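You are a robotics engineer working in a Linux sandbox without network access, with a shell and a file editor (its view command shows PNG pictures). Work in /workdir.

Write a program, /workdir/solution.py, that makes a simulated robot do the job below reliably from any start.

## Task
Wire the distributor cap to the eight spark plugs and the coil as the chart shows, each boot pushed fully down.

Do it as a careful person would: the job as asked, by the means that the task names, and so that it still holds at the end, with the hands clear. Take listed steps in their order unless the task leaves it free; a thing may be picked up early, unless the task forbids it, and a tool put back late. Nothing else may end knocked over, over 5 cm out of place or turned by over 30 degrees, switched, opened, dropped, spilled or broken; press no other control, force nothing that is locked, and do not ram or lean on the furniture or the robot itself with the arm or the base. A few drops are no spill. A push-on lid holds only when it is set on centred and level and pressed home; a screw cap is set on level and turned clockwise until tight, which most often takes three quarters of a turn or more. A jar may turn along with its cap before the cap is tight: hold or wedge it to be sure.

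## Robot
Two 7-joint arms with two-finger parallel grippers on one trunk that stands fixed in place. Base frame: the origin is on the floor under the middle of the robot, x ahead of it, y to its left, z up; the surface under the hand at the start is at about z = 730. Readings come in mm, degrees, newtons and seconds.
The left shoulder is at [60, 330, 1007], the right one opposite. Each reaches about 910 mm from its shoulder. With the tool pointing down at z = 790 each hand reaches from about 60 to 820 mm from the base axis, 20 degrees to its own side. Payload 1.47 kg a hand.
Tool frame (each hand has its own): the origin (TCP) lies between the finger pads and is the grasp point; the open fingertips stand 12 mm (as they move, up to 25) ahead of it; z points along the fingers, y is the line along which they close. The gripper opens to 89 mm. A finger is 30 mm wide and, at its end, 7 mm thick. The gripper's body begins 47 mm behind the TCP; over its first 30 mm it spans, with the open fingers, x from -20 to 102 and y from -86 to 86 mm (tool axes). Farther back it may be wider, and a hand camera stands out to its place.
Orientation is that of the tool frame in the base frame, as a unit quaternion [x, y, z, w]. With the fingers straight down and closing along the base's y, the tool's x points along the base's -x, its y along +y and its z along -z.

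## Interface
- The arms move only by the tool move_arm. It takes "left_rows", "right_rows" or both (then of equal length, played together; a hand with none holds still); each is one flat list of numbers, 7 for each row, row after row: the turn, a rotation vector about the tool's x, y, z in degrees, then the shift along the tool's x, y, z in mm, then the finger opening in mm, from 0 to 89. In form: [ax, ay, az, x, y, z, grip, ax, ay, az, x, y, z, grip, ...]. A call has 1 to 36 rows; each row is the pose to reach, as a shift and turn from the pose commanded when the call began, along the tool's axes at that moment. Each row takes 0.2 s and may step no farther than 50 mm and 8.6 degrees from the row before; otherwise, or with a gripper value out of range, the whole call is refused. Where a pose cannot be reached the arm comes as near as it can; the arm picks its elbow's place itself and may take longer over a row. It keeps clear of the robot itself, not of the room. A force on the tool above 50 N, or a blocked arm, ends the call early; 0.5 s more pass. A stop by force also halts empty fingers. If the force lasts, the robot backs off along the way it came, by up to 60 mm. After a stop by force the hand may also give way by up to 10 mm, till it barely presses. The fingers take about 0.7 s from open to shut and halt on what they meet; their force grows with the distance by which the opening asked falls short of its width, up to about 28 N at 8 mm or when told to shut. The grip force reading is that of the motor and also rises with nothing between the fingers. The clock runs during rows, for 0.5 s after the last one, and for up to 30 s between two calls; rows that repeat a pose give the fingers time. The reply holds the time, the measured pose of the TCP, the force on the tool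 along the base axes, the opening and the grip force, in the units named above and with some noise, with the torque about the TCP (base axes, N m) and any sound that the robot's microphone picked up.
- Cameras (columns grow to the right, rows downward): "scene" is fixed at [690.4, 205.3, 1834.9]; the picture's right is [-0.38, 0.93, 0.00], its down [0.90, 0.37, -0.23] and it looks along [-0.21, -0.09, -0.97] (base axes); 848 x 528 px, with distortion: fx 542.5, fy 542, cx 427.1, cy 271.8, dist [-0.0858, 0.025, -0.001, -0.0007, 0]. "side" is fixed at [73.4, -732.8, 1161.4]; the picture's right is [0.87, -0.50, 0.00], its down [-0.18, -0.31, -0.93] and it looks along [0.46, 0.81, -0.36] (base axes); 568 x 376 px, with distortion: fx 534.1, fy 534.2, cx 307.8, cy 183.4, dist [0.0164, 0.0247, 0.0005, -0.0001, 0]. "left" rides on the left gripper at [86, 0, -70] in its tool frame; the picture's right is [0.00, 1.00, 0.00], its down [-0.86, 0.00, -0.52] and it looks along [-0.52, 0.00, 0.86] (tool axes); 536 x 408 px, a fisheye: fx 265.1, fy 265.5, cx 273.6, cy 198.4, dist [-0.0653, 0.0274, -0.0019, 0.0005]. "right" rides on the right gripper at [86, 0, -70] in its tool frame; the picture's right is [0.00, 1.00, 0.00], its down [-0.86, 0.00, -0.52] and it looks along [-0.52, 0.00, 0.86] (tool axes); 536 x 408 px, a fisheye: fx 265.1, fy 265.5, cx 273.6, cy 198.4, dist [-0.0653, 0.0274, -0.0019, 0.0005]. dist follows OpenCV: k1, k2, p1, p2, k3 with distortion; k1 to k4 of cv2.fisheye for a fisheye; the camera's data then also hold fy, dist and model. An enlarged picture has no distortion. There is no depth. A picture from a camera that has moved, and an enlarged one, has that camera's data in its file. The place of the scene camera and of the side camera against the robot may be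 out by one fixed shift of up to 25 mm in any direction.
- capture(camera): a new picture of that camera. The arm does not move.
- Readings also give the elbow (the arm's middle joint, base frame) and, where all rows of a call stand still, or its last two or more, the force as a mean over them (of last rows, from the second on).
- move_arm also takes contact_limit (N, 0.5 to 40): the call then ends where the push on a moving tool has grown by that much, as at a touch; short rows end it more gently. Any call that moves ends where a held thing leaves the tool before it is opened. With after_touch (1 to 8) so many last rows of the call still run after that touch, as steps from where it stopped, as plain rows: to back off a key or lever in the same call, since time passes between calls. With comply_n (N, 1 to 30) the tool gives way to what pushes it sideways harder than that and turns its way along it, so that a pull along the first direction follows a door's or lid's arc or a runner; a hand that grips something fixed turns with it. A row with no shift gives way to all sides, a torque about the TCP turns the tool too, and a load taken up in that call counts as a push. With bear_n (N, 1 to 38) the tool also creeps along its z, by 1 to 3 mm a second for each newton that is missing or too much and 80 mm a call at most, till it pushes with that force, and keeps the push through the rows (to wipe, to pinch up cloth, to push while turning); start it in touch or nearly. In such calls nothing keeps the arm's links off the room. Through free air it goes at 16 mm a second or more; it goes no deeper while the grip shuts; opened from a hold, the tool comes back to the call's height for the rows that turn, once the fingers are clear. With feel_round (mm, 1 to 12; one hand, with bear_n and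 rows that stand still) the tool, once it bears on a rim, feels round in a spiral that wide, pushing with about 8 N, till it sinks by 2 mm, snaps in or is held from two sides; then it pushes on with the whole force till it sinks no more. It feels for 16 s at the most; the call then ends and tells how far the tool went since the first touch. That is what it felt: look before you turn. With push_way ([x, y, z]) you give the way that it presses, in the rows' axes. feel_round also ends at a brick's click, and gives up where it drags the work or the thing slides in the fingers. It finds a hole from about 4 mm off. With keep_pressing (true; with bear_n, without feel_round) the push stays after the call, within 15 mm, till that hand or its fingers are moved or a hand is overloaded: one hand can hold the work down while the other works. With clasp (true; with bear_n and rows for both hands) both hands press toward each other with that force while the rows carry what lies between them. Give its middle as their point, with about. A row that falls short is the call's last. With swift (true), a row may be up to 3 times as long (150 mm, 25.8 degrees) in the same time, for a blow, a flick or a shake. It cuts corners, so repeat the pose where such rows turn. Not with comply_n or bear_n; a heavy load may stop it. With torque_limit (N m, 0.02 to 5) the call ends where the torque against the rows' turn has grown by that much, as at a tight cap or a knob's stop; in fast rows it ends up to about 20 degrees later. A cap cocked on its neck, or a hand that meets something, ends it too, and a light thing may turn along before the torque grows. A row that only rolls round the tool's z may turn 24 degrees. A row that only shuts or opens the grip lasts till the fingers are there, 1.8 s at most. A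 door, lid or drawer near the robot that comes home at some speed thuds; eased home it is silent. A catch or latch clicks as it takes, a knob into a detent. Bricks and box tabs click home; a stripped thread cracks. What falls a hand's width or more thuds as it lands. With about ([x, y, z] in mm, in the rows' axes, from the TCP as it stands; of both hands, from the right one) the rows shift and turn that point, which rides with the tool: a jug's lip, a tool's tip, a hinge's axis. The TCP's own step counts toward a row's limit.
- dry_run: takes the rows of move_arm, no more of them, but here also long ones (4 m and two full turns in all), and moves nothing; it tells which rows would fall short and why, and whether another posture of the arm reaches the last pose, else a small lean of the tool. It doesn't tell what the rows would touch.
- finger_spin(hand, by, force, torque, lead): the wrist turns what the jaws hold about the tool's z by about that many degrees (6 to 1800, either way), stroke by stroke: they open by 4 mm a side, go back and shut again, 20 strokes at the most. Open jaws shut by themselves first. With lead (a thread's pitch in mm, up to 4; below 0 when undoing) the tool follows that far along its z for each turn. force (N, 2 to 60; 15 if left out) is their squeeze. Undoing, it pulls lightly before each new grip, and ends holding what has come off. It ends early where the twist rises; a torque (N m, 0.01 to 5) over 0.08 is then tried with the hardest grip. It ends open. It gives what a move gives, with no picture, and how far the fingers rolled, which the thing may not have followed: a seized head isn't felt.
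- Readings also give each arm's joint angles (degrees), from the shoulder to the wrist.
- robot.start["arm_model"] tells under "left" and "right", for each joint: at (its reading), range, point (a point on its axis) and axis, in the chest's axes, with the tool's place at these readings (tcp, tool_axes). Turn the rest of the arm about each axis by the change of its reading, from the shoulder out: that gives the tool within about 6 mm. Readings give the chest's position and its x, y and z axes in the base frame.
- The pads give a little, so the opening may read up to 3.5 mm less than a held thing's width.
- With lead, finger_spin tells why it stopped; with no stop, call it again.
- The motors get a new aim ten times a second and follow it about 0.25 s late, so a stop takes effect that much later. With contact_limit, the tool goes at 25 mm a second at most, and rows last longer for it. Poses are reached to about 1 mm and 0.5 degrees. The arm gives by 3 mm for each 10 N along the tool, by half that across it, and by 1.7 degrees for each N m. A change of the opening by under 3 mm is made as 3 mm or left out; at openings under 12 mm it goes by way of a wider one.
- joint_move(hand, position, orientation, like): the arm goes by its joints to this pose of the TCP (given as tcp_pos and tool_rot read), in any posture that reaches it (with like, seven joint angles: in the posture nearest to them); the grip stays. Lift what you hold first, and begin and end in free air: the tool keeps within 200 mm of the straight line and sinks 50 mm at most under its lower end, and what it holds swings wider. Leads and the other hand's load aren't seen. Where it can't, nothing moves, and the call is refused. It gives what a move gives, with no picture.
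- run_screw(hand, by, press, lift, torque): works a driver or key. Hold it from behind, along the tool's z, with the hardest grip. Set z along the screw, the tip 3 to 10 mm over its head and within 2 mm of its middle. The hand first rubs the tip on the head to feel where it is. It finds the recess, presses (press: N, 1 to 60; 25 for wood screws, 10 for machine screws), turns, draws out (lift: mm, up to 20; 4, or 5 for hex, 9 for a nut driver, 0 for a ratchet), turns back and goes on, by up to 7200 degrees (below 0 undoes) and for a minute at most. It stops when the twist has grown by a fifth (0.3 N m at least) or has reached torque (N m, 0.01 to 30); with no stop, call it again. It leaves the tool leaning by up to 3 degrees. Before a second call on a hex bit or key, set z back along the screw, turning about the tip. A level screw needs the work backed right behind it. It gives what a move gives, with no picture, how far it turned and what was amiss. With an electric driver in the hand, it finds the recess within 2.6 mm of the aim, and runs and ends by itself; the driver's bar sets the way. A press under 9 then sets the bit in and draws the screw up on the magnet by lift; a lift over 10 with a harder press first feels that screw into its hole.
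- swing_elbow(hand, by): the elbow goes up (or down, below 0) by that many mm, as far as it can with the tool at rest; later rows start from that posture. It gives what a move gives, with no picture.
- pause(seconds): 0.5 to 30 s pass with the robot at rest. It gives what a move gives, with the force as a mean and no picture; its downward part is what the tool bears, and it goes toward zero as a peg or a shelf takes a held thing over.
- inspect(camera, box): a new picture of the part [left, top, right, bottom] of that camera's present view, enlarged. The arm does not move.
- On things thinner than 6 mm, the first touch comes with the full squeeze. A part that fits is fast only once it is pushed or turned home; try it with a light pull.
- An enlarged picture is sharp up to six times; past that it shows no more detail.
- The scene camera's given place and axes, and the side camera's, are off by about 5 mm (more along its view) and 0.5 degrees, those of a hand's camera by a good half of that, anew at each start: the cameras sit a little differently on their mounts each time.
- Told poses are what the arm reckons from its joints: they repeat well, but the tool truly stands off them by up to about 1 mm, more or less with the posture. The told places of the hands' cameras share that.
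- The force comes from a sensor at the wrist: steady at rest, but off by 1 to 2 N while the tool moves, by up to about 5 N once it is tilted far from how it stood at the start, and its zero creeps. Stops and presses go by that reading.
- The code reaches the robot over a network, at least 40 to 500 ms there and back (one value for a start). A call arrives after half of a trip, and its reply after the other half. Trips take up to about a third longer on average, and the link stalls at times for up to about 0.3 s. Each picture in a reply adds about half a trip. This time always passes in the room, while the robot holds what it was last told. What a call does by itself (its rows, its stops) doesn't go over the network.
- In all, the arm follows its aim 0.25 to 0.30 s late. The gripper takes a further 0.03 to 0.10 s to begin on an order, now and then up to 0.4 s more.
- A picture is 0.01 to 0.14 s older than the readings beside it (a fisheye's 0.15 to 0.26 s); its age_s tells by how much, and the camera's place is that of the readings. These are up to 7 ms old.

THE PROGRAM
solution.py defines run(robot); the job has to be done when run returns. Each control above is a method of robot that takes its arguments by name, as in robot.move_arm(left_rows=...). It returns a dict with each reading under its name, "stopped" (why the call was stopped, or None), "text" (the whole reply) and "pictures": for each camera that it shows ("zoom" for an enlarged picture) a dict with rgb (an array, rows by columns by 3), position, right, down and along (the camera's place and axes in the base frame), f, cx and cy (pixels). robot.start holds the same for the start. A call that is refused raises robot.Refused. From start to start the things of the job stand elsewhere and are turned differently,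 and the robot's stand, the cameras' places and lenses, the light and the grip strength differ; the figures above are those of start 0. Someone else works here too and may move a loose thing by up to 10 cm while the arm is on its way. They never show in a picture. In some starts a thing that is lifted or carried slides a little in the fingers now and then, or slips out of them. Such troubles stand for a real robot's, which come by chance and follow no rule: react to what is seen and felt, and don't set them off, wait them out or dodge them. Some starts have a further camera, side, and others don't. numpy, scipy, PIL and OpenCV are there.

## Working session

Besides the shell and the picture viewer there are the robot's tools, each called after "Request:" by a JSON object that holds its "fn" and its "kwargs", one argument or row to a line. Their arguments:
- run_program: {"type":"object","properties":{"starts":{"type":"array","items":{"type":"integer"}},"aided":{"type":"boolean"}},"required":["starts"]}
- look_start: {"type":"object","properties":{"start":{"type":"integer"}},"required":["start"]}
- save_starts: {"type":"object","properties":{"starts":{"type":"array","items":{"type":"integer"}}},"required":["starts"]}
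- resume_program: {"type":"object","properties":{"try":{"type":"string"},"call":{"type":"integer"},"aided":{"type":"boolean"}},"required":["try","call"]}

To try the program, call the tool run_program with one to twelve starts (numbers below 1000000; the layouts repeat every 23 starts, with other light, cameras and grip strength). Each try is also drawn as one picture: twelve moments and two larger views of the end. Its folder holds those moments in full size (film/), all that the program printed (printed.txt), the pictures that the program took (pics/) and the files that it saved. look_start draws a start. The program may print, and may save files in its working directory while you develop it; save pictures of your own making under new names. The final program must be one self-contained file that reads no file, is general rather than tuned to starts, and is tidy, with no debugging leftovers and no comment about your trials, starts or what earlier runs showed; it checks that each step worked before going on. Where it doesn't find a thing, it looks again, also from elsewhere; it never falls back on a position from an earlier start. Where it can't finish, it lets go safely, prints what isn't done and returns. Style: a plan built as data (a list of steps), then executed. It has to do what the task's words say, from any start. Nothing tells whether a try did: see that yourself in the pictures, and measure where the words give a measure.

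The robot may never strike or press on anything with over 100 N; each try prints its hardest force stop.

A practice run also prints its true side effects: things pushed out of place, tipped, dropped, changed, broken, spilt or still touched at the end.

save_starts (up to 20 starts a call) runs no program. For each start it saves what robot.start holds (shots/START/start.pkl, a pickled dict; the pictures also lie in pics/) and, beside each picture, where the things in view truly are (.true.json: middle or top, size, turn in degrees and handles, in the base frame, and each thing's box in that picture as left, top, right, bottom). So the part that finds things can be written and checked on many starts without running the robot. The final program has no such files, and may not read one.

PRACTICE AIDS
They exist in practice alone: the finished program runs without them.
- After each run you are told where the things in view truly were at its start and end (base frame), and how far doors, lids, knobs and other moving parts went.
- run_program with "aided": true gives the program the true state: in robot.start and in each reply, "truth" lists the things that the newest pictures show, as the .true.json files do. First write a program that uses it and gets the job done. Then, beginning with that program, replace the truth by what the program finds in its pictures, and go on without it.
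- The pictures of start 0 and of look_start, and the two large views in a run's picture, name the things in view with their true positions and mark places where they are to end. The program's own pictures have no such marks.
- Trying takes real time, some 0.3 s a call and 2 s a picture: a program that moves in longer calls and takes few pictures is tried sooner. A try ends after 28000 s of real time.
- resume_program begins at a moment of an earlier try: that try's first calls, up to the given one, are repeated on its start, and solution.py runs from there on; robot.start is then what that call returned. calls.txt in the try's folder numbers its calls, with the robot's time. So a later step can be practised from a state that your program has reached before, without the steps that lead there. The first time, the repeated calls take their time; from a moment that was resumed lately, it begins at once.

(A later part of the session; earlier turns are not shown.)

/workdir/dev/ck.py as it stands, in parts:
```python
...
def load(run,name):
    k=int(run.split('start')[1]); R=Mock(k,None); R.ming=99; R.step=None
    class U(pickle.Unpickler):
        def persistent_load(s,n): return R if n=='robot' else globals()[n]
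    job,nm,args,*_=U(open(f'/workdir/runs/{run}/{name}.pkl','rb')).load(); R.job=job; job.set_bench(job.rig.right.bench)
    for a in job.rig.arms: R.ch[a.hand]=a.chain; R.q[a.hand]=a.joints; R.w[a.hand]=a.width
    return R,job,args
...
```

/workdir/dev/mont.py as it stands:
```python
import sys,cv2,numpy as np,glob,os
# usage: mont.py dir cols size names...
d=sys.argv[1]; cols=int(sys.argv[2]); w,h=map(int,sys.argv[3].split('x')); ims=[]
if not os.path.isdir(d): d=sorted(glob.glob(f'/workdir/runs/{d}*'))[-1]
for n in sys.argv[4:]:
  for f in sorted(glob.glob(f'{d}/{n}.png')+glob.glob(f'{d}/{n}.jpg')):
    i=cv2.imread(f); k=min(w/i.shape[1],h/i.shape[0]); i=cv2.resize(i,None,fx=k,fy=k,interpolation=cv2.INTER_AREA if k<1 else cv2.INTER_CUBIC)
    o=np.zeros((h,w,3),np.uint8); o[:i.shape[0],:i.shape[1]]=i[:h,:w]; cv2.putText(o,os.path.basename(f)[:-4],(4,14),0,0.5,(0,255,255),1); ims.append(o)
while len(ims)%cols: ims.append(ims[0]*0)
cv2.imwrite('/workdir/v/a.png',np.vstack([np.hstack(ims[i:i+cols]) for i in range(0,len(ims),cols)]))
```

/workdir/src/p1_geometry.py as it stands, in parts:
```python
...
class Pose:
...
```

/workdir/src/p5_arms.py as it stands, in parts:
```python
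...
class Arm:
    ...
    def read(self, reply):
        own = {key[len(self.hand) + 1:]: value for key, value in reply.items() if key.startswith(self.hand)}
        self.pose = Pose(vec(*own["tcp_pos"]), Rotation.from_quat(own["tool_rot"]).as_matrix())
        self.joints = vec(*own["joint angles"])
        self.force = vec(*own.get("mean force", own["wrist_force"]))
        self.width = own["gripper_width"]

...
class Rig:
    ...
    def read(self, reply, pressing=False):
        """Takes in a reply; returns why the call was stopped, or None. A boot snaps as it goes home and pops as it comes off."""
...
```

View /workdir/v/a.png

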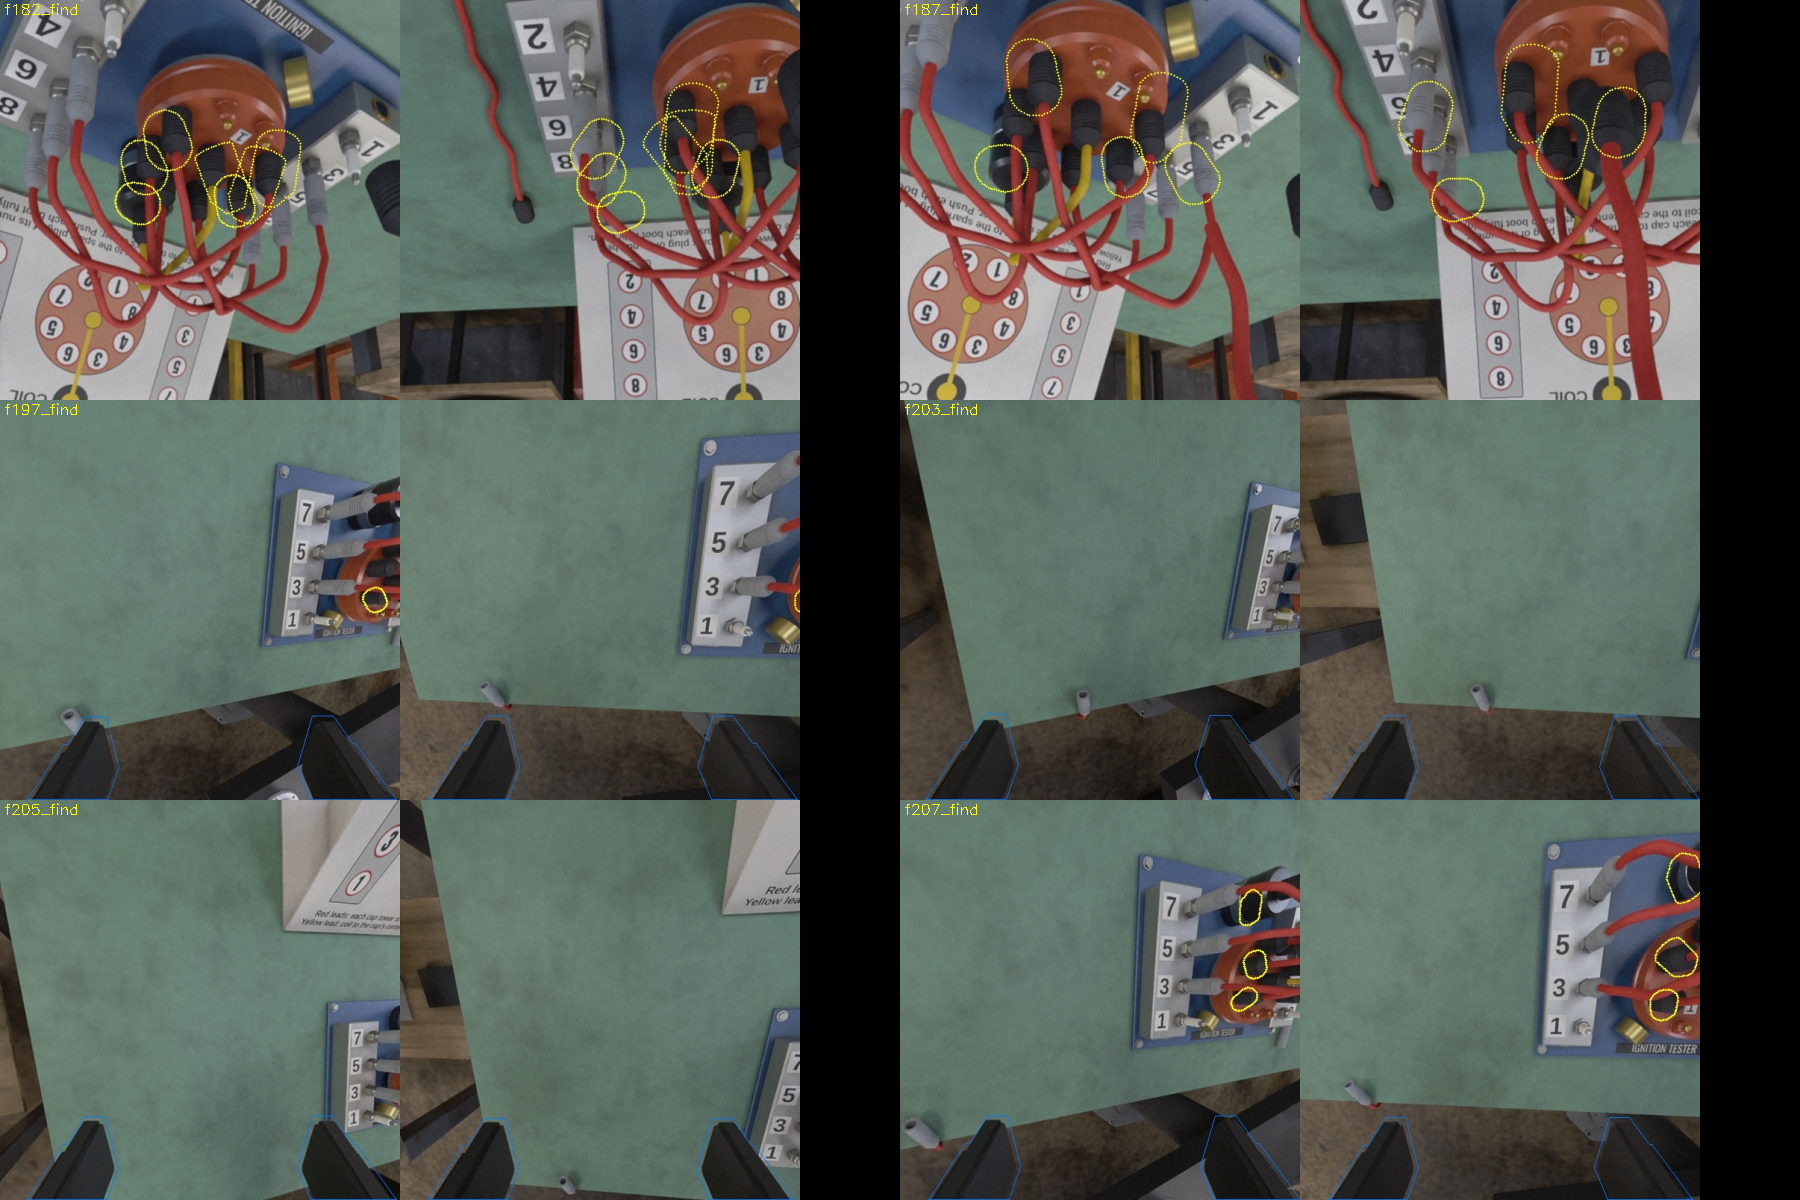

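```bash
cd /workdir && grep -nE "INJECT|TROUBLE in (fit|pick|catch|lay_down|undo_catch|pull_off|leave|retreat|set_down) |thud|pop|> (lay_down|undo_catch|pull_off|take_cable|give_up|wire|set_down)" runs/018_start76/log.txt | cut -c1-150 | head -80; grep -n "cal " runs/018_start76/log.txt
```

```text
46:  50.1 r   85 c  33 > wire red plug 6 tower 6
131: 102.4 r  262 c  68 INJECT L ('red', 'plug 6', 'tower 6') 0.0 []
132: 102.4 r  266 c  70 TROUBLE in fit the lead has slipped in the left hand
277: 234.2 r  696 c 154 > wire red plug 3 tower 3
427: 353.8 r 1058 c 234 > wire yellow coil centre
504: 411.7 r 1237 c 272 INJECT L ('yellow', 'coil', 'centre') 0.0 []
505: 411.7 r 1241 c 274 TROUBLE in fit the lead has slipped in the left hand
636: 526.8 r 1688 c 350 > wire red plug 5 tower 5
831: 681.3 r 2164 c 445 > wire red plug 4 tower 4
1028: 823.6 r 2617 c 540 > wire red plug 7 tower 7
1168: 921.9 r 2969 c 602 INJECT J ('red', 'plug 7', 'tower 7') 0.0 []
1172: 921.9 r 2972 c 604 TROUBLE in fit the lead has slipped in the left hand
1176: 928.0 r 2979 c 606 > pull_off tower 7
1181: 935.2 r 2996 c 610   move_arm r p[429  57 899] q[ 16   8  35 129 -61  31 -87] F[ 2  0 -1] w22.9 n10  heard: pop
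1198: 956.1 r 3067 c 616 TROUBLE in catch the lead is caught on something
1417:1101.2 r 3788 c 741 TROUBLE in fit the boot does not snap home on tower 7
1458:1134.7 r 3984 c 763 TROUBLE in fit the tip of tower 7 is not felt in the boot
1463:1139.8 r 4009 c 765 > undo_catch
1556:1211.1 r 4320 c 810 TROUBLE in fit the left arm did not arrive: it fell short
1566:1215.8 r 4347 c 814 TROUBLE in fit the left arm did not arrive: it fell short
1568:1215.8 r 4347 c 814 > pull_off tower 7
1573:1223.5 r 4384 c 818   move_arm r p[429  56 899] q[ 37   6  14 130 -58  29 -89] F[2 0 0] w22.9 n10  heard: pop
1574:1223.5 r 4384 c 818 > undo_catch
1581:1232.2 r 4424 c 823 > lay_down plug 7
1598:1258.3 r 4510 c 835   move_arm l p[329 486 998] q[ 11 -46 -48 142  -6  71 -15] F[0 0 0] w35.2 n6  heard: thud
1599:1259.5 r 4513 c 836   move_arm l p[329 486 997] q[ 11 -46 -47 142  -6  71 -15] F[0 0 0] w88.9 n1  heard: thud, thud
1846:1387.6 r 4918 c 919 TROUBLE in fit the left arm did not arrive: it fell short
1856:1392.0 r 4938 c 923 TROUBLE in fit the left arm did not arrive: it fell short
1858:1392.0 r 4938 c 923 > pull_off tower 7
1863:1399.2 r 4964 c 927   move_arm r p[428  57 897] q[ 16   8  36 129 -61  32 -87] F[2 0 0] w22.9 n10  heard: pop
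1864:1399.2 r 4964 c 927 > undo_catch
1871:1407.7 r 4998 c 932 > lay_down plug 7
2012:1525.1 r 5365 c 999 TROUBLE in fit the left arm did not arrive: it fell short
2022:1529.6 r 5392 c1003 TROUBLE in fit the left arm did not arrive: it fell short
2024:1529.6 r 5392 c1003 > set_down left
2028:1534.2 r 5407 c1006 > wire red plug 8 tower 8
2208:1679.2 r 5851 c1102 > wire red plug 1 tower 1
2364:1732.0 r 5929 c1141 TROUBLE in pick no red lead lies within reach
2527:1782.6 r 5999 c1178 TROUBLE in pick no red lead lies within reach
2686:1832.9 r 6074 c1215 TROUBLE in pick no red lead lies within reach
2841:1880.6 r 6140 c1252 TROUBLE in pick no red lead lies within reach
3004:1928.9 r 6206 c1289 TROUBLE in pick no red lead lies within reach
3159:1976.4 r 6273 c1326 TROUBLE in pick no red lead lies within reach
3320:2024.0 r 6351 c1363 TROUBLE in pick no red lead lies within reach
3485:2071.5 r 6437 c1400 TROUBLE in pick no red lead lies within reach
3646:2121.8 r 6527 c1437 TROUBLE in pick no red lead lies within reach
3813:2169.5 r 6615 c1474 TROUBLE in pick no red lead lies within reach
3815:2169.5 r 6615 c1474 > wire red plug 2 tower 2
3986:2220.4 r 6711 c1512 TROUBLE in pick no red lead lies within reach
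4159:2271.2 r 6807 c1549 TROUBLE in pick no red lead lies within reach
4330:2321.0 r 6904 c1586 TROUBLE in pick no red lead lies within reach
4497:2372.4 r 6999 c1623 TROUBLE in pick no red lead lies within reach
4668:2424.4 r 7096 c1660 TROUBLE in pick no red lead lies within reach
4847:2475.3 r 7188 c1697 TROUBLE in pick no red lead lies within reach
4958:2517.0 r 7261 c1726 TROUBLE in pick the boot is no longer where it was seen
5131:2566.7 r 7353 c1763 TROUBLE in pick no red lead lies within reach
5314:2616.9 r 7440 c1800 TROUBLE in pick no red lead lies within reach
5491:2669.9 r 7533 c1837 TROUBLE in pick no red lead lies within reach
5493:2669.9 r 7533 c1837 > wire red plug 7 tower 7
5494:2669.9 r 7533 c1837 > pull_off tower 7
5500:2681.8 r 7560 c1842   move_arm r p[428  57 897] q[ 48   6   3 130 -57  28 -89] F[ 1 -2 -2] w22.9 n10  heard: pop
5543:2720.9 r 7774 c1858 TROUBLE in catch the boot for plug 7 sits 15 mm off in the fingers
5545:2720.9 r 7774 c1858 > undo_catch
5603:2771.6 r 7988 c1883 TROUBLE in fit the boot for tower 7 sits 12 mm off in the fingers
5607:2774.3 r 8001 c1884 > undo_catch
5613:2782.4 r 8048 c1888 > lay_down tower 7
5796:2859.3 r 8214 c1936 TROUBLE in pick no red lead lies within reach
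5963:2907.9 r 8295 c1973 TROUBLE in pick no red lead lies within reach
6124:2959.1 r 8381 c2010 TROUBLE in pick no red lead lies within reach
6301:3009.3 r 8465 c2047 TROUBLE in pick no red lead lies within reach
6470:3060.9 r 8559 c2084 TROUBLE in pick no red lead lies within reach
6635:3111.9 r 8647 c2121 TROUBLE in pick no red lead lies within reach
6802:3163.5 r 8737 c2158 TROUBLE in pick no red lead lies within reach
6973:3212.3 r 8820 c2195 TROUBLE in pick no red lead lies within reach
6975:3212.3 r 8820 c2195 > wire red plug 1 tower 1
7135:3262.6 r 8906 c2232 TROUBLE in pick no red lead lies within reach
7298:3312.1 r 8991 c2269 TROUBLE in pick no red lead lies within reach
7461:3365.2 r 9085 c2306 TROUBLE in pick no red lead lies within reach
7630:3416.0 r 9177 c2343 TROUBLE in pick no red lead lies within reach
7805:3466.6 r 9268 c2380 TROUBLE in pick no red lead lies within reach
26:  27.9 r   43 c  18 < cal [457.38 107.03 729.73] [0.   0.   7.98] [0.28 1.31 2.36] [ 0.11 -0.07  0.05]
45:  50.1 r   85 c  33 < cal [457.1  106.96 729.14] [0.   0.   7.89] [ 4.25  3.45 -0.53] [-0.14 -0.05 -0.19]
```

```bash
cd /workdir && sed -n '1176,1200p;1546,1600p' runs/018_start76/log.txt | cut -c1-190 | grep -vE "  (found|fit)|TRUTH"; ls runs/018_start76 | grep -E "^(v1[2-6].*jpg|z_)" | tr '\n' ' '
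```

```text
 928.0 r 2979 c 606 > pull_off tower 7
 929.8 r 2981 c 607   move_arm r p[389  52 900] q[ 18   2  37 135 -57  31 -86] F[2 0 0] w29.9 n6 
 931.6 r 2984 c 608   move_arm r p[429  58 844] q[ 19  16  32 128 -76  32 -74] F[2 0 0] w29.9 n6 
 932.6 r 2986 c 609   move_arm r p[429  57 843] q[ 19  16  32 128 -76  31 -74] F[ 1  1 -1] w22.9 n1 
 932.6 r 2986 c 609 > draw_off tower 7
 935.2 r 2996 c 610   move_arm r p[429  57 899] q[ 16   8  35 129 -61  31 -87] F[ 2  0 -1] w22.9 n10  heard: pop
 935.2 r 2996 c 610 > catch tower 7 plug 7
 935.2 r 2996 c 610 > park left
 940.0 r 3007 c 611   move_arm l p[ 400  430 1079] q[ 10 -26 -20 122  -9  83  -8] F[0 0 0] w26.0 n21 
 941.0 r 3010 c 612   joint_move l p[ 400  430 1080] q[ 20 -28 -28 121 -13  84  -4] F[ 1 -1  0] w26.0 n0 
 941.0 r 3010 c 612 > choose_way tower 7
 941.0 r 3011 c 612 > choose_way plug 7
 941.0 r 3012 c 612 > hang tower 7 plug 7
 941.0 r 3012 c 612 > lift right
 941.0 r 3012 c 612 > draw_up right
 951.0 r 3046 c 613   move_arm r p[ 429   59 1051] q[  18   -7   35  120  -29   44 -118] F[ 4  3 -6] w23.1 n36 stopped in row 34 (right hand): the force on the tool changed by as much as was
 953.5 r 3059 c 614   move_arm r p[431  58 902] q[ 17   7  35 129 -62  31 -86] F[ 2 -1 -1] w23.1 n10 
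 954.5 r 3063 c 615   move_arm r p[431  58 902] q[ 17   7  35 129 -62  31 -86] F[ 2  0 -1] w38.7 n1 
 956.1 r 3067 c 616   move_arm r p[390  52 958] q[ 18  -7  37 134 -42  33 -99] F[ 2 -1 -1] w38.7 n4 
 956.1 r 3067 c 616 TROUBLE in draw_up the lead is caught on something
 956.1 r 3067 c 616 TROUBLE in lift the lead is caught on something
 956.1 r 3067 c 616 TROUBLE in hang the lead is caught on something
 956.1 r 3067 c 616 TROUBLE in catch the lead is caught on something
 956.1 r 3067 c 616 > retreat
 956.1 r 3067 c 616 > pick
1205.9 r 4295 c 805 RESULT tower 7 True [1.7 0.3 0.4]
1206.9 r 4299 c 806   move_arm r p[430  58 843] q[ -4  24  58 128 -84  42 -72] F[2 0 0] w29.9 n1 
1208.2 r 4304 c 807   move_arm r p[390  52 900] q[-15   5  71 134 -61  34 -83] F[ 3  0 -1] w29.9 n4 
1210.0 r 4312 c 808   move_arm r p[ 390  -27 1030] q[  13  -29   34  141  -10   36 -134] F[ 2  0 -1] w29.9 n6 
1210.0 r 4312 c 808 > fit plug 7
1210.0 r 4312 c 808 > check_grip plug 7
1210.0 r 4313 c 809 look 148 check_grip left
1210.0 r 4313 c 809   neck_shift 0.0
1211.1 r 4320 c 810   move_arm l p[523 263 875] q[  92  -69 -105  129   11   44 -109] F[-12  19  15] w13.2 n2 
1211.1 r 4320 c 810 TROUBLE in fit the left arm did not arrive: it fell short
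1211.1 r 4320 c 810 > retreat
1213.7 r 4335 c 811   move_arm l p[522 253 916] q[  90  -67 -100  131   13   44 -106] F[0 0 0] w13.2 n10 
1214.5 r 4338 c 812   move_arm l p[523 263 921] q[  89  -66  -99  130   13   46 -105] F[0 0 0] w13.2 n1 
1214.5 r 4338 c 812 > fit plug 7
1214.5 r 4338 c 812 > check_grip plug 7
1214.5 r 4339 c 813 look 149 check_grip left
1214.5 r 4339 c 813   neck_shift 0.0
1215.8 r 4347 c 814   move_arm l p[524 256 880] q[  92  -70 -105  129   11   43 -110] F[-4  8 24] w13.6 n2 
1215.8 r 4347 c 814 TROUBLE in fit the left arm did not arrive: it fell short
1215.8 r 4347 c 814 > retreat
1215.8 r 4347 c 814 > pull_off tower 7
1217.7 r 4356 c 815   joint_move r p[388  52 900] q[ 35   2  20 135 -56  31 -86] F[2 0 0] w29.9 n0 
1219.5 r 4363 c 816   move_arm r p[429  57 843] q[ 38  14  12 129 -70  27 -77] F[2 0 0] w29.9 n6 
1220.9 r 4369 c 817   move_arm r p[428  57 844] q[ 38  14  12 129 -70  27 -77] F[2 2 0] w22.9 n1 
1220.9 r 4369 c 817 > draw_off tower 7
1223.5 r 4384 c 818   move_arm r p[429  56 899] q[ 37   6  14 130 -58  29 -89] F[2 0 0] w22.9 n10  heard: pop
1223.5 r 4384 c 818 > undo_catch
1223.5 r 4384 c 818 > carry
1226.1 r 4397 c 819   move_arm l p[517 283 978] q[  84  -62  -92  128   15   52 -101] F[-2 -4 -1] w13.2 r p[389  54 986] q[  39   -8   17  131  -39   39 -104] F[4 4 0] w22.9 n10 
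1226.9 r 4400 c 820   move_arm l p[518 291 984] q[  83  -62  -92  127   15   54 -101] F[-2 -6 -1] w13.2 r p[389  52 986] q[  39   -8   17  131  -40   38 -103] F[5 5 0] w22.9 n1 
1229.7 r 4415 c 821   move_arm l p[ 333  141 1193] q[ 52 -46 -22 126  11  74 -49] F[ 0 -2 -4] w13.2 r p[320  30 973] q[ 21 -28  31 153 -83   8 -40] F[3 1 2] w23.1 n11 
1230.8 r 4419 c 822   move_arm r p[321  30 971] q[ 21 -28  32 153 -84   8 -40] F[3 0 0] w49.9 n1 
1232.2 r 4424 c 823   move_arm r p[ 271    2 1012] q[ 47 -44  17 163 -54  20 -67] F[4 0 0] w49.9 n4 
1232.2 r 4424 c 823 > lay_down plug 7
1232.2 r 4424 c 823 > park right
1234.4 r 4432 c 824   joint_move r p[ 400 -431 1080] q[ 20 -28 -28 121 -13  84  -4] F[ 0 -1  0] w49.9 n0 
1234.4 r 4432 c 824 > lift left
1237.3 r 4442 c 825   move_arm l p[ 330  297 1120] q[ 44 -36 -16 121 -21 103 -53] F[ 0  0 -1] w13.2 n10 
1239.9 r 4451 c 826   move_arm l p[ 330  297 1060] q[ 43 -38 -17 133 -22  94 -51] F[ 0  0 -1] w13.2 n10 
1242.5 r 4459 c 827   move_arm l p[ 309  436 1022] q[ 35 -53 -30 143 -37  93 -64] F[ 0  0 -1] w13.2 n10 
1245.1 r 4469 c 828   move_arm l p[295 537 920] q[ 27 -56 -51 153 -57  78 -73] F[0 0 0] w13.2 n10 
1247.7 r 4478 c 829   move_arm l p[291 574 779] q[ 39 -44 -87 156 -82  56 -64] F[0 0 0] w13.2 n10 
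1249.2 r 4484 c 830   move_arm l p[291 575 761] q[ 44 -44 -93 155 -86  54 -62] F[0 0 0] w13.2 n5 
1250.2 r 4486 c 831   move_arm l p[291 574 761] q[ 44 -44 -93 155 -86  54 -61] F[ 0 -1  0] w35.2 n1 
1251.6 r 4491 c 832   move_arm l p[294 556 829] q[ 31 -48 -71 157 -72  63 -68] F[0 0 0] w35.2 n4 
1251.6 r 4491 c 832 > pick
1251.6 r 4491 c 832 > park
1255.4 r 4502 c 833   move_arm l p[ 401  430 1080] q[ 34 -32 -37 121 -19  86   3] F[0 0 0] w35.2 n16 
1256.5 r 4505 c 834   joint_move l p[ 400  430 1079] q[ 20 -28 -28 121 -13  84  -4] F[ 0  0 -1] w35.2 n0 
1256.5 r 4505 c 834 > survey left
1258.3 r 4510 c 835   move_arm l p[329 486 998] q[ 11 -46 -48 142  -6  71 -15] F[0 0 0] w35.2 n6  heard: thud
1259.5 r 4513 c 836   move_arm l p[329 486 997] q[ 11 -46 -47 142  -6  71 -15] F[0 0 0] w88.9 n1  heard: thud, thud
1259.5 r 4515 c 837 look 150 survey left
v120_watch.jpg v121_check_grip.jpg v122_check_grip.jpg v123_check_grip.jpg v124_survey.jpg v125_survey.jpg v126_look_closely.jpg v127_look_closely.jpg v128_take_boot.jpg v129_watch.jpg v130_watch.jpg v131_watch.jpg v132_watch.jpg v133_watch.jpg v134_check_grip.jpg v135_check_grip.jpg v136_check_grip.jpg v137_check_grip.jpg v138_check_grip.jpg v139_check_grip.jpg v140_check_grip.jpg v141_watch.jpg v142_watch.jpg v143_watch.jpg v144_watch.jpg v145_watch.jpg v146_check_grip.jpg v147_check_grip.jpg v148_check_grip.jpg v149_check_grip.jpg v150_survey.jpg v151_survey.jpg v152_survey.jpg v153_survey.jpg v154_survey.jpg v155_survey.jpg v156_survey.jpg v157_survey.jpg v158_survey.jpg v159_survey.jpg v160_survey.jpg v161_survey.jpg v162_survey.jpg v163_survey.jpg v164_survey.jpg v165_survey.jpg v166_look_closely.jpg v167_look_closely.jpg v168_take_boot.jpg v169_watch.jpg z_end.jpg z_inj272.jpg z_inj602.jpg z_inj68.jpg 
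```

```bash
cd /workdir && python3 dev/mont.py runs/018_start76 3 600x450 z_inj602 v124_survey v125_survey v148_check_grip v149_check_grip z_end
```

```text
(no output)
```

View /workdir/v/a.png

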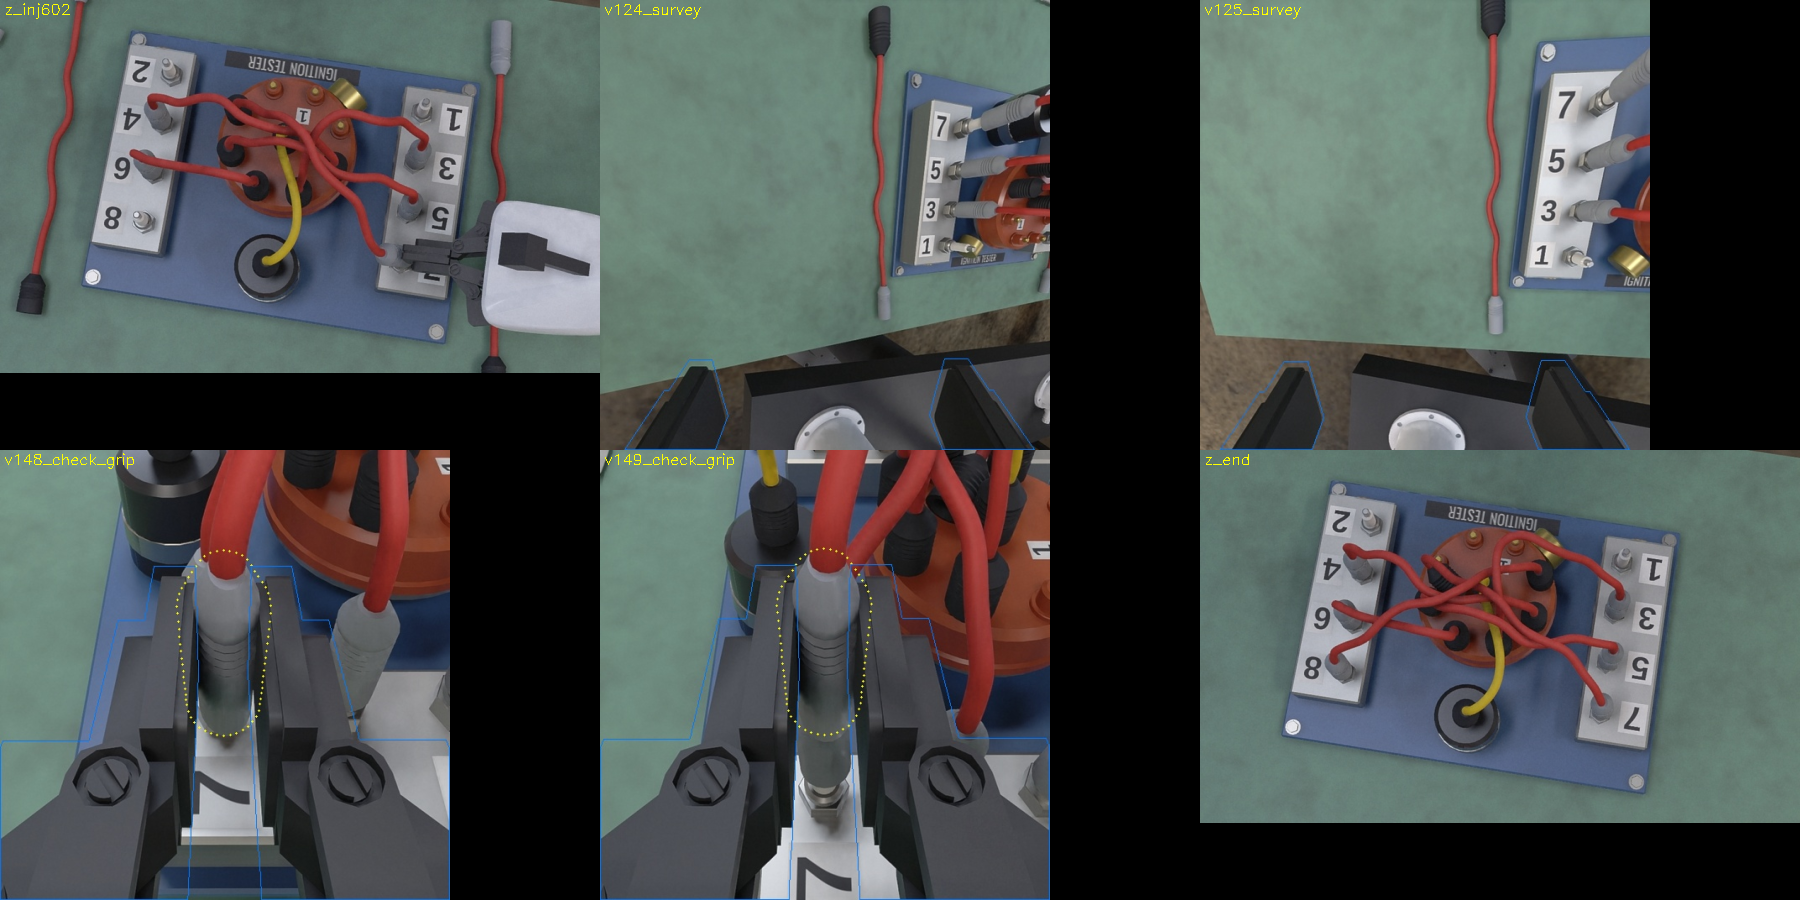

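```bash
cd /workdir && cp -r src dev/src_018 && cat src/p4_bench.py | head -75; cat dev/m.sh; sed -n 1,200p dev/mock.py | cut -c1-220
```

```text
# ---------------------------------------------------------------- the test bench
# Its frame has the origin on the table under the cap's middle, x toward the coil, y to the odd plugs.

FIRING_ORDER = (1, 8, 4, 3, 6, 5, 7, 2)
TOWER_RING = 49.0
BRASS_HEIGHT = 96.5
CAP_TOP = 78.0
CAP_RADIUS = 62.0


@dataclass(frozen=True)
class Post:
    """A terminal. top is the height of its tip, seat that of a boot's mouth when it is fully down."""
    name: str
    x: float
    y: float
    top: float
    seat: float
    kind: Kind

    def at(self, height):
        return vec(self.x, self.y, height)


def bench_posts(first_tower):
    """All terminals by name; the towers go clockwise in firing order from the bearing of number 1."""
    posts = [Post("centre", 0, 0, 98, 81, BLACK), Post("coil", 110, 0, 97.2, 80.2, BLACK)]
    for step, number in enumerate(FIRING_ORDER):
        x, y, _ = TOWER_RING * heading(first_tower - 45 * step)
        posts.append(Post(f"tower {number}", x, y, 98, 81, BLACK))
        posts.append(Post(f"plug {number}", 45 * ((number - 1) // 2) - 50, 115 if number % 2 else -115, 95, 62, GREY))
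    return {post.name: post for post in posts}


BRASS = np.array([TOWER_RING * heading(22.5 + 45 * i) for i in range(8)] + [vec(0, 0, 0), vec(110, 0, -0.8)]) + BRASS_HEIGHT * UP


def balls(points, radius):
    """Rows of x, y, z and radius."""
    points = np.reshape(points, (-1, 3))
    return np.column_stack([points, np.full(len(points), radius)])


def rod(start, end, radius, spacing):
    return balls(np.linspace(start, end, int(length(np.subtract(end, start)) / spacing) + 2), radius)


def shell(low, high, spacing):
    """Points on the faces of a box."""
    points = grid(*(np.linspace(a, b, int((b - a) / spacing) + 2) for a, b in zip(low, high))).reshape(-1, 3)
    return points[np.any(np.isclose(points, low) | np.isclose(points, high), axis=1)]


def drum(x, radius, top):
    rings = [(r, top) for r in np.arange(radius, 0, -12)] + [(radius, z) for z in np.arange(top, 10, -14)]
    return [vec(x, 0, z) + r * heading(a) for r, z in rings for a in np.arange(0, 360, 600 / r)]


def bench_shape(posts):
    """The bench as a cloud of balls, with the room that the chart behind it may take up."""
    parts = [shell((-75, y, 5), (109, y + 60, 45), 9) for y in (99, -159)]
    parts += [drum(0, CAP_RADIUS - 1, CAP_TOP - 1), drum(110, 29, 76)]
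    plate, bolts = grid(np.linspace(-98, 148, 26), np.linspace(-168, 168, 35), [5.5]), grid([-91, 141], [-161, 161], [7])
    shape = [balls(part, 1.0) for part in parts] + [balls(plate, 3.0), balls(bolts, 7.0), balls(vec(-56, 46, 38), 21.0)]
    for post in posts.values():
        shape += [rod(post.at(post.seat), post.at(post.top - 13), 7.0, 5), balls(post.at(post.top - 4), 4.0)]
        if post.kind is GREY:
            shape.append(balls(post.at(50), 11.0))
    shape += [rod((255 + 0.3 * z, -290, z), (255 + 0.3 * z, 290, z), 15.0, 30) for z in range(15, 280, 30)]
    return np.vstack(shape)


def lying_places(places):
    """Of these places, those where a boot may lie beside the bench and those where it may lie on it."""
cd /workdir; python3 dev/mock.py "list($1)[0::2]" > /tmp/m1 2>&1 &  python3 dev/mock.py "list($1)[1::2]" >/tmp/m2 2>&1; wait; cat /tmp/m1 /tmp/m2 | sed 's/array//g'
"""kinematics-only stand-in for the robot; perception replaced by made-up truth. env: V verbose, X explain, SLIP rate, CORD rate, SWAY rate, N leads"""
exec(open('/workdir/dev/lib.py').read())
import traceback, collections
VERB=os.environ.get('V'); ENV=lambda k,d=0: float(os.environ.get(k,d))
def log(*a):
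    if VERB: print(*a)
def where(n=2): return [f.name for f in traceback.extract_stack() if 'p6' in f.filename][-n:]
class Mock:
    class Refused(Exception): pass
    def __init__(s,k,rng):
        s.start=pickle.load(open(f'/workdir/shots/{k%23}/start.pkl','rb')); s.ch={h:Chain(s.start,h) for h in('left','right')}; s.rng=rng
        s.q={h:vec(*s.start[h+'_joint angles']) for h in s.ch}; s.w={h:88.8 for h in s.ch}; s.t=0; s.jm=0; s.jmh=[]; s.minm=99; s.calls=0; s.why=None; s.has={h:16 for h in s.ch}; s.ming=99; s.where=None; s.short=[]
    def rep(s):
        r=dict(stopped=None,text='',time=s.t)
        for h in s.ch:
            P=s.ch[h].place(s.q[h])[0]; r.update({h+'_tcp_pos':P.p,h+'_tool_rot':Rotation.from_matrix(P.R).as_quat(),h+'_joint angles':s.q[h],h+'_wrist_force':[0,0,0],h+'_gripper_width':max(s.w[h],s.has[h]),h+'_grasp_for
        return r
    def move_arm(s,**k):
        s.calls+=1; hs=[h for h in s.ch if h+'_rows' in k]; P={h:s.ch[h].place(s.q[h])[0] for h in hs}; rows={h:np.reshape(k[h+'_rows'],(-1,7)) for h in hs}
        for h in hs:
            d=np.diff(np.vstack([np.zeros(7),rows[h]]),axis=0); assert len(d)<=36 and length(d[:,:3]).max()<8.6 and length(d[:,3:6]).max()<50,d
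        for i in range(len(rows[hs[0]])):
            for h in hs:
                r=rows[h][i]; q=s.ch[h].solve(P[h].then(Pose(r[3:6],turn(r[:3],1))),s.q[h],30); s.w[h]=r[6]
                if q is None: log('SHORT',h,s.q[h]); s.short.append(where(1)[0]); return s.rep()
                s.q[h]=q; s.minm=min(s.minm,s.ch[h].margin(q))
            s.t+=.2
            if len(hs)==2 or i%2==0: s.check(hs)
        for h in hs:
            if getattr(s.job.rig,h).held and s.rng and s.rng.random()<ENV('SLIP'): s.has[h]=s.rng.choice([0,0,6]) if s.has[h]>6 else 0; log('SLIP',h,s.has[h],where())
        s.t+=.7; log('  move',where(1),*[(h,s.ch[h].place(s.q[h])[0].p.round(),s.q[h].round()) for h in hs]); return s.rep()
    def check(s,hs):
        rig=s.job.rig
        for h in hs:
            a=getattr(rig,h); o=rig.other(a); keep=a.things,a.bench; a.things=a.things[:1]*0; a.bench=Pose(np.zeros(3),np.eye(3))
            g=12+rig.gap(a,[s.q[h]],max(s.w[h],16),o.shape(s.q[o.hand],max(s.w[o.hand],16))); a.things,a.bench=keep
            if g<s.ming: s.ming=g; s.where=where()+[s.step]; log("MINGAP",round(g),h,s.q[h].round())
    def joint_move(s,hand,position,orientation,like):
        s.q[hand]=vec(*like); s.t+=4; s.jm+=1; s.calls+=1; log('  JM',where(1),hand,np.round(position),np.round(like))
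        if getattr(s.job.rig,hand).held: s.jmh.append(where(1)[0][:2]+s.step[-1][-1])
        return s.rep()
    def pause(s,seconds): s.t+=seconds+.2; s.waits=getattr(s,'waits',0)+(seconds>20); return s.rep()
def explain(rig,arm,route):
    poses=route.poses
    print('   EXPLAIN',arm.hand,'from',arm.pose.p.round(),arm.joints.round(),'to',[(p.p.round(),p.R[:,2],p.R[:,0]) for p in poses[:1]],len(poses),len(route.later),'other',rig.other(arm).pose.p.round(),where(9))
    for seed in ELBOW_SEEDS[:4]:
        g=min([vec(*seed,w) for w in(-130,-45,45,130)],key=lambda j:arm.chain.place(j)[0].gap(poses[0])[1]); q=arm.chain.solve(poses[0],g,40)
        if q is None: print('      no ik'); continue
        P=arm.chain.follow(q,path_through(list(poses)+list(route.later)))
        if P is None: print('      ',q.round(),'cannot follow'); continue
        print('      ',q.round(),P[-1].round(),'margin %.0f ease %.1f gap %.1f alone %.1f swing %.0f'%(arm.chain.margin(P),rig.ease(arm,q,route),rig.gap(arm,P,route.opening),rig.gap(arm,P,route.opening,NOTHING),rig.gap(a
_travel=Rig.travel
def travel(rig,arm,routes):
    if os.environ.get('X'): routes=list(routes)
    try: return _travel(rig,arm,routes)
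    except Trouble:
        if os.environ.get('X'):
            if routes: explain(rig,arm,routes[0])
            else: print('no routes',where(9))
        raise
Rig.travel=travel
_close=Rig.close_on
def close_on(rig,arm,boot): rig.robot.has[arm.hand]=6 if boot.kind is CORD else 16; _close(rig,arm,boot)
Rig.close_on=close_on
class FakeView:
    pose=Pose(np.zeros(3),np.eye(3)); rgb=1
    def pixels(s,p): return np.zeros(2)
    def scale(s,p): return 1
def trial(k):
    global table_gains,rough_bench,adjust_bench,first_tower,find_boots,fit_boot,trace,neck_shift,clutter_round,at_height,print
    rng=np.random.default_rng(k); R=Mock(k,rng)
    cx,cy,yaw=rng.uniform(415,555),rng.uniform(-110,170),rng.uniform(-16,16)
    if k<8: cx,cy,yaw=(415,555)[k&1],(-110,170)[k>>1&1],(-16,16)[k>>2]
    E=Pose(vec(cx,cy,730),turn(UP,yaw)); job=R.job=Job(R); rig=job.rig; R.pics=0; tr=[]
    def look(arm,target,radius,aspect=1):
        R.pics+=1; cam=arm.pose.then(arm.mount)
        if angle_between(target-cam.p,cam.R[:,2])>58: raise Trouble('camera')
        return FakeView()
    rig.look=look; clutter_round=lambda *a: np.zeros((0,4)); neck_shift=lambda *a:0.0; at_height=lambda v,b,h:b
    table_gains=lambda v:1; rough_bench=lambda *a:E; adjust_bench=lambda *a:(E,Pose(np.zeros(3),np.eye(3))); first_tower=lambda *a:157.5
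    fit_boot=lambda v,b,*a,**k:Boot(b.kind,b.mouth,b.axis,.5 if 'watch' in where() and len(v)>1 and rng.random()<ENV('SWAY') else 1)
    trace=lambda v,b,c,t:b.point(b.kind.length+np.arange(0,200,10))-6*UP
    st={}
    def find_boots(views,kind,cable,places,axes=None,most=8):
        places=np.vstack(places)
        m=E.into(places.mean(0)); size=np.ptp(places,axis=0)
        if m[2]>150: 
            h=[a for a in rig.arms if a.held][0]
            if st.get('h') is not h.held:
                bent=rng.random()<ENV('BENT'); t=rng.normal(size=2)*(.45 if bent else .04); a=unit(vec(*t,-1))
                st['h']=h.held; st['d']=Boot(kind,places.mean(0)+rng.uniform(-15,15,3)*(3 if bent else 1)+kind.length*a,a,1).into(h.pose); log('dangle',a)
            return [st['d'].out(h.pose)]
        if size.max()>100:
            Y=rng.uniform(185,430) if cable=='red' else rng.uniform(380,530); X=rng.uniform(-150,20) if Y>200 else rng.uniform(-150,-90); a=heading(180+rng.uniform(-20,20)*(Y>230))
            if cable=='red' and rng.random()<ENV('CORD'): Y=rng.uniform(170,178); X=rng.uniform(-50,20); a=heading(180+rng.uniform(0,6)*np.sign(m[1]))
            if kind is BLACK and cable=='red': return []
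            st['b']=Boot(kind,vec(X,np.sign(m[1])*Y,kind.radius)+a*kind.length/2,a,1).out(E); log('boot',X,Y)
            if cable=='yellow': return [st['b'],Boot(kind,st['b'].mouth-240*st['b'].axis,-st['b'].axis,1)]
        b=st['b']
        if size.max()<100 and length(b.middle-places.mean(0))>100: b=Boot(kind,b.mouth-240*b.axis,-b.axis,1)
        return [b]
    def enter(end): rig.move({end.arm:end.over(3)}); rig.move({end.arm:end.seated().moved(-6*UP)}); rig.move({end.arm:end.seated()}); return 0
    def push(end,*a): rig.snapped=rig.snapped or rng.random()>=ENV('NOSNAP'); return rig.snapped
    job.enter=enter; job.push=push
    import builtins
    def _p(*a): tr.append(a[0][:70].replace('the ','')); log('!!',*a)
    steps_=collections.Counter(); _ns=job.next_step
    def ns(lead): r=_ns(lead); steps_[r[0].__name__]+=1; log('--',r[0].__name__); return r
    job.next_step=ns
    _att=job.attempt
    def att(step,*a):
        global print
        try: step(*a); return True
        except Trouble as e: _p('%s %s: %s'%(R.step[-1:],step.__name__,e)); job.troubles+=1; return False
    job.attempt=att
    t=time.time()
    for action,*args in PLAN[:4+int(ENV('N',99))]:
        R.step=args; log('==',action.__name__,args)
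        if not any(job.attempt(action,job,*args) for _ in range(3)): break
    print(k,E.p[:2].round(),round(yaw),'done',sum(l.done for l in job.leads.values()),'t %.0f calls %d jm %d %s pics %d minmargin %.0f mingap %.0f %s cpu %.0f'%(R.t,R.calls,R.jm,R.jmh,R.pics,R.minm,R.ming,R.where if R.mi
          {k:v for k,v in steps_.items() if k in('lay_down','pull_off','undo_catch')} or '',R.short or '',getattr(R,'waits',0) or '',dict(collections.Counter(x for x in tr if 'slipped' not in x)) or '',flush=True)
if __name__=='__main__':
    for k in eval(sys.argv[1]): trial(k)
```

```bash
cd /workdir && cat dev/lib.py; cat > /tmp/tab.py <<'E'
exec(open('/workdir/dev/lib.py').read())
import glob
out=[]
for d in sorted(glob.glob('/workdir/runs/01[56]_start*')):
    fs=sorted(glob.glob(d+'/v*_survey.jpg'))
    X,Y=np.meshgrid(np.arange(500,-400,-5.),np.arange(800,-800,-5.),indexing='ij'); acc=np.zeros(X.shape+(3,),np.uint8)
    for f in fs[:8]:
        k=pickle.load(open(f.split('_survey')[0]+'.pkl','rb')); b=k['info']['arms'][k['info']['hand']]['bench']; E=Pose(*b)
        P=E.out(np.stack([X,Y,0*X],-1).reshape(-1,3)); c=(P-k['p'])@k['R']; u=(c[:,:2]/c[:,2:]*k['focal']+k['centre']).astype(np.float32); u[c[:,2]<0]=-9
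        im=cv2.remap(np.clip(k['rgb']*k['gains'],0,255).astype(np.uint8),u[:,0].reshape(X.shape),u[:,1].reshape(X.shape),cv2.INTER_LINEAR)
        m=(im.sum(-1)>0)&((acc.sum(-1)==0)|((im[...,1].astype(int)-im[...,0]>10)&(acc.sum(-1)<200))); acc[m]=im[m]
    for x in(-200,-100,0,200): acc[int((500-x)/5),::4]=255
    for y in(-600,-500,500,600): acc[::4,int((800-y)/5)]=255
    out.append(acc[:,:,::-1])
cv2.imwrite('/workdir/v/a.png',np.vstack([np.hstack(out[i:i+5]) for i in range(0,20,5)]))
E
python3 /tmp/tab.py
```

```text
import pickle,glob,sys,time,os
for f in sorted(glob.glob('/workdir/src/p*.py')): exec(compile(open(f).read(),f,'exec'))
np.set_printoptions(precision=2, suppress=True, linewidth=170)
def LP(run,n): return pickle.load(open(f'/workdir/runs/{run}/{n}.pkl','rb'))
def bgr(v): return np.clip(v.rgb[:,:,::-1],0,255).astype(np.uint8).copy()
def mont(ims,cols,w=536,h=408,name='a'):
    out=[]
    for i in ims:
        if i.ndim==2: i=cv2.cvtColor(np.clip(i*255,0,255).astype(np.uint8),cv2.COLOR_GRAY2BGR)
        k=min(w/i.shape[1],h/i.shape[0]); i=cv2.resize(i,None,fx=k,fy=k,interpolation=cv2.INTER_AREA if k<1 else cv2.INTER_CUBIC)
        o=np.zeros((h,w,3),np.uint8); o[:i.shape[0],:i.shape[1]]=i[:h,:w]; out.append(o)
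    while len(out)%cols: out.append(out[0]*0)
    cv2.imwrite(f'/workdir/v/{name}.png',np.vstack([np.hstack(out[i:i+cols]) for i in range(0,len(out),cols)]))
def draw(v,boots,k=2,col=(0,255,255)):
    im=cv2.resize(bgr(v),None,fx=k,fy=k,interpolation=cv2.INTER_CUBIC)
    for b in boots:
        u=(v.pixels(outline(v,b)[0])+.5)*k-.5
        for a in u: cv2.circle(im,(int(np.clip(a[0],-99,9999)+.5),int(np.clip(a[1],-99,9999)+.5)),1,col,-1)
        cv2.putText(im,'%.2f'%b.score,tuple(int(a) for a in np.clip(u.max(0),-99,9999)),0,.5,col,1)
    return im
def LV(run,n):
    d=pickle.load(open(f'/workdir/runs/{run}/v{n:03d}.pkl','rb')); v=View.__new__(View)
    v.raw=d['rgb']; v.gains=d['gains']; v.rgb=(d['rgb']*d['gains']).astype(np.float32); v.pose=Pose(d['p'],d['R']); v.focal=d['focal']; v.centre=d['centre']; v.fisheye=None
    v.size=vec(*v.rgb.shape[1::-1]); v.hidden=np.unpackbits(d['hidden'])[:v.rgb.shape[0]*v.rgb.shape[1]].reshape(v.rgb.shape[:2]).astype(np.float32); v.info=d['info']; v.n=n
    b=v.info['arms'][v.info['hand']]['bench']; v.bench=b and Pose(*b); return v
def BT(t): return t and Boot(GREY if t[0]=='grey' else BLACK,*t[1:])
```

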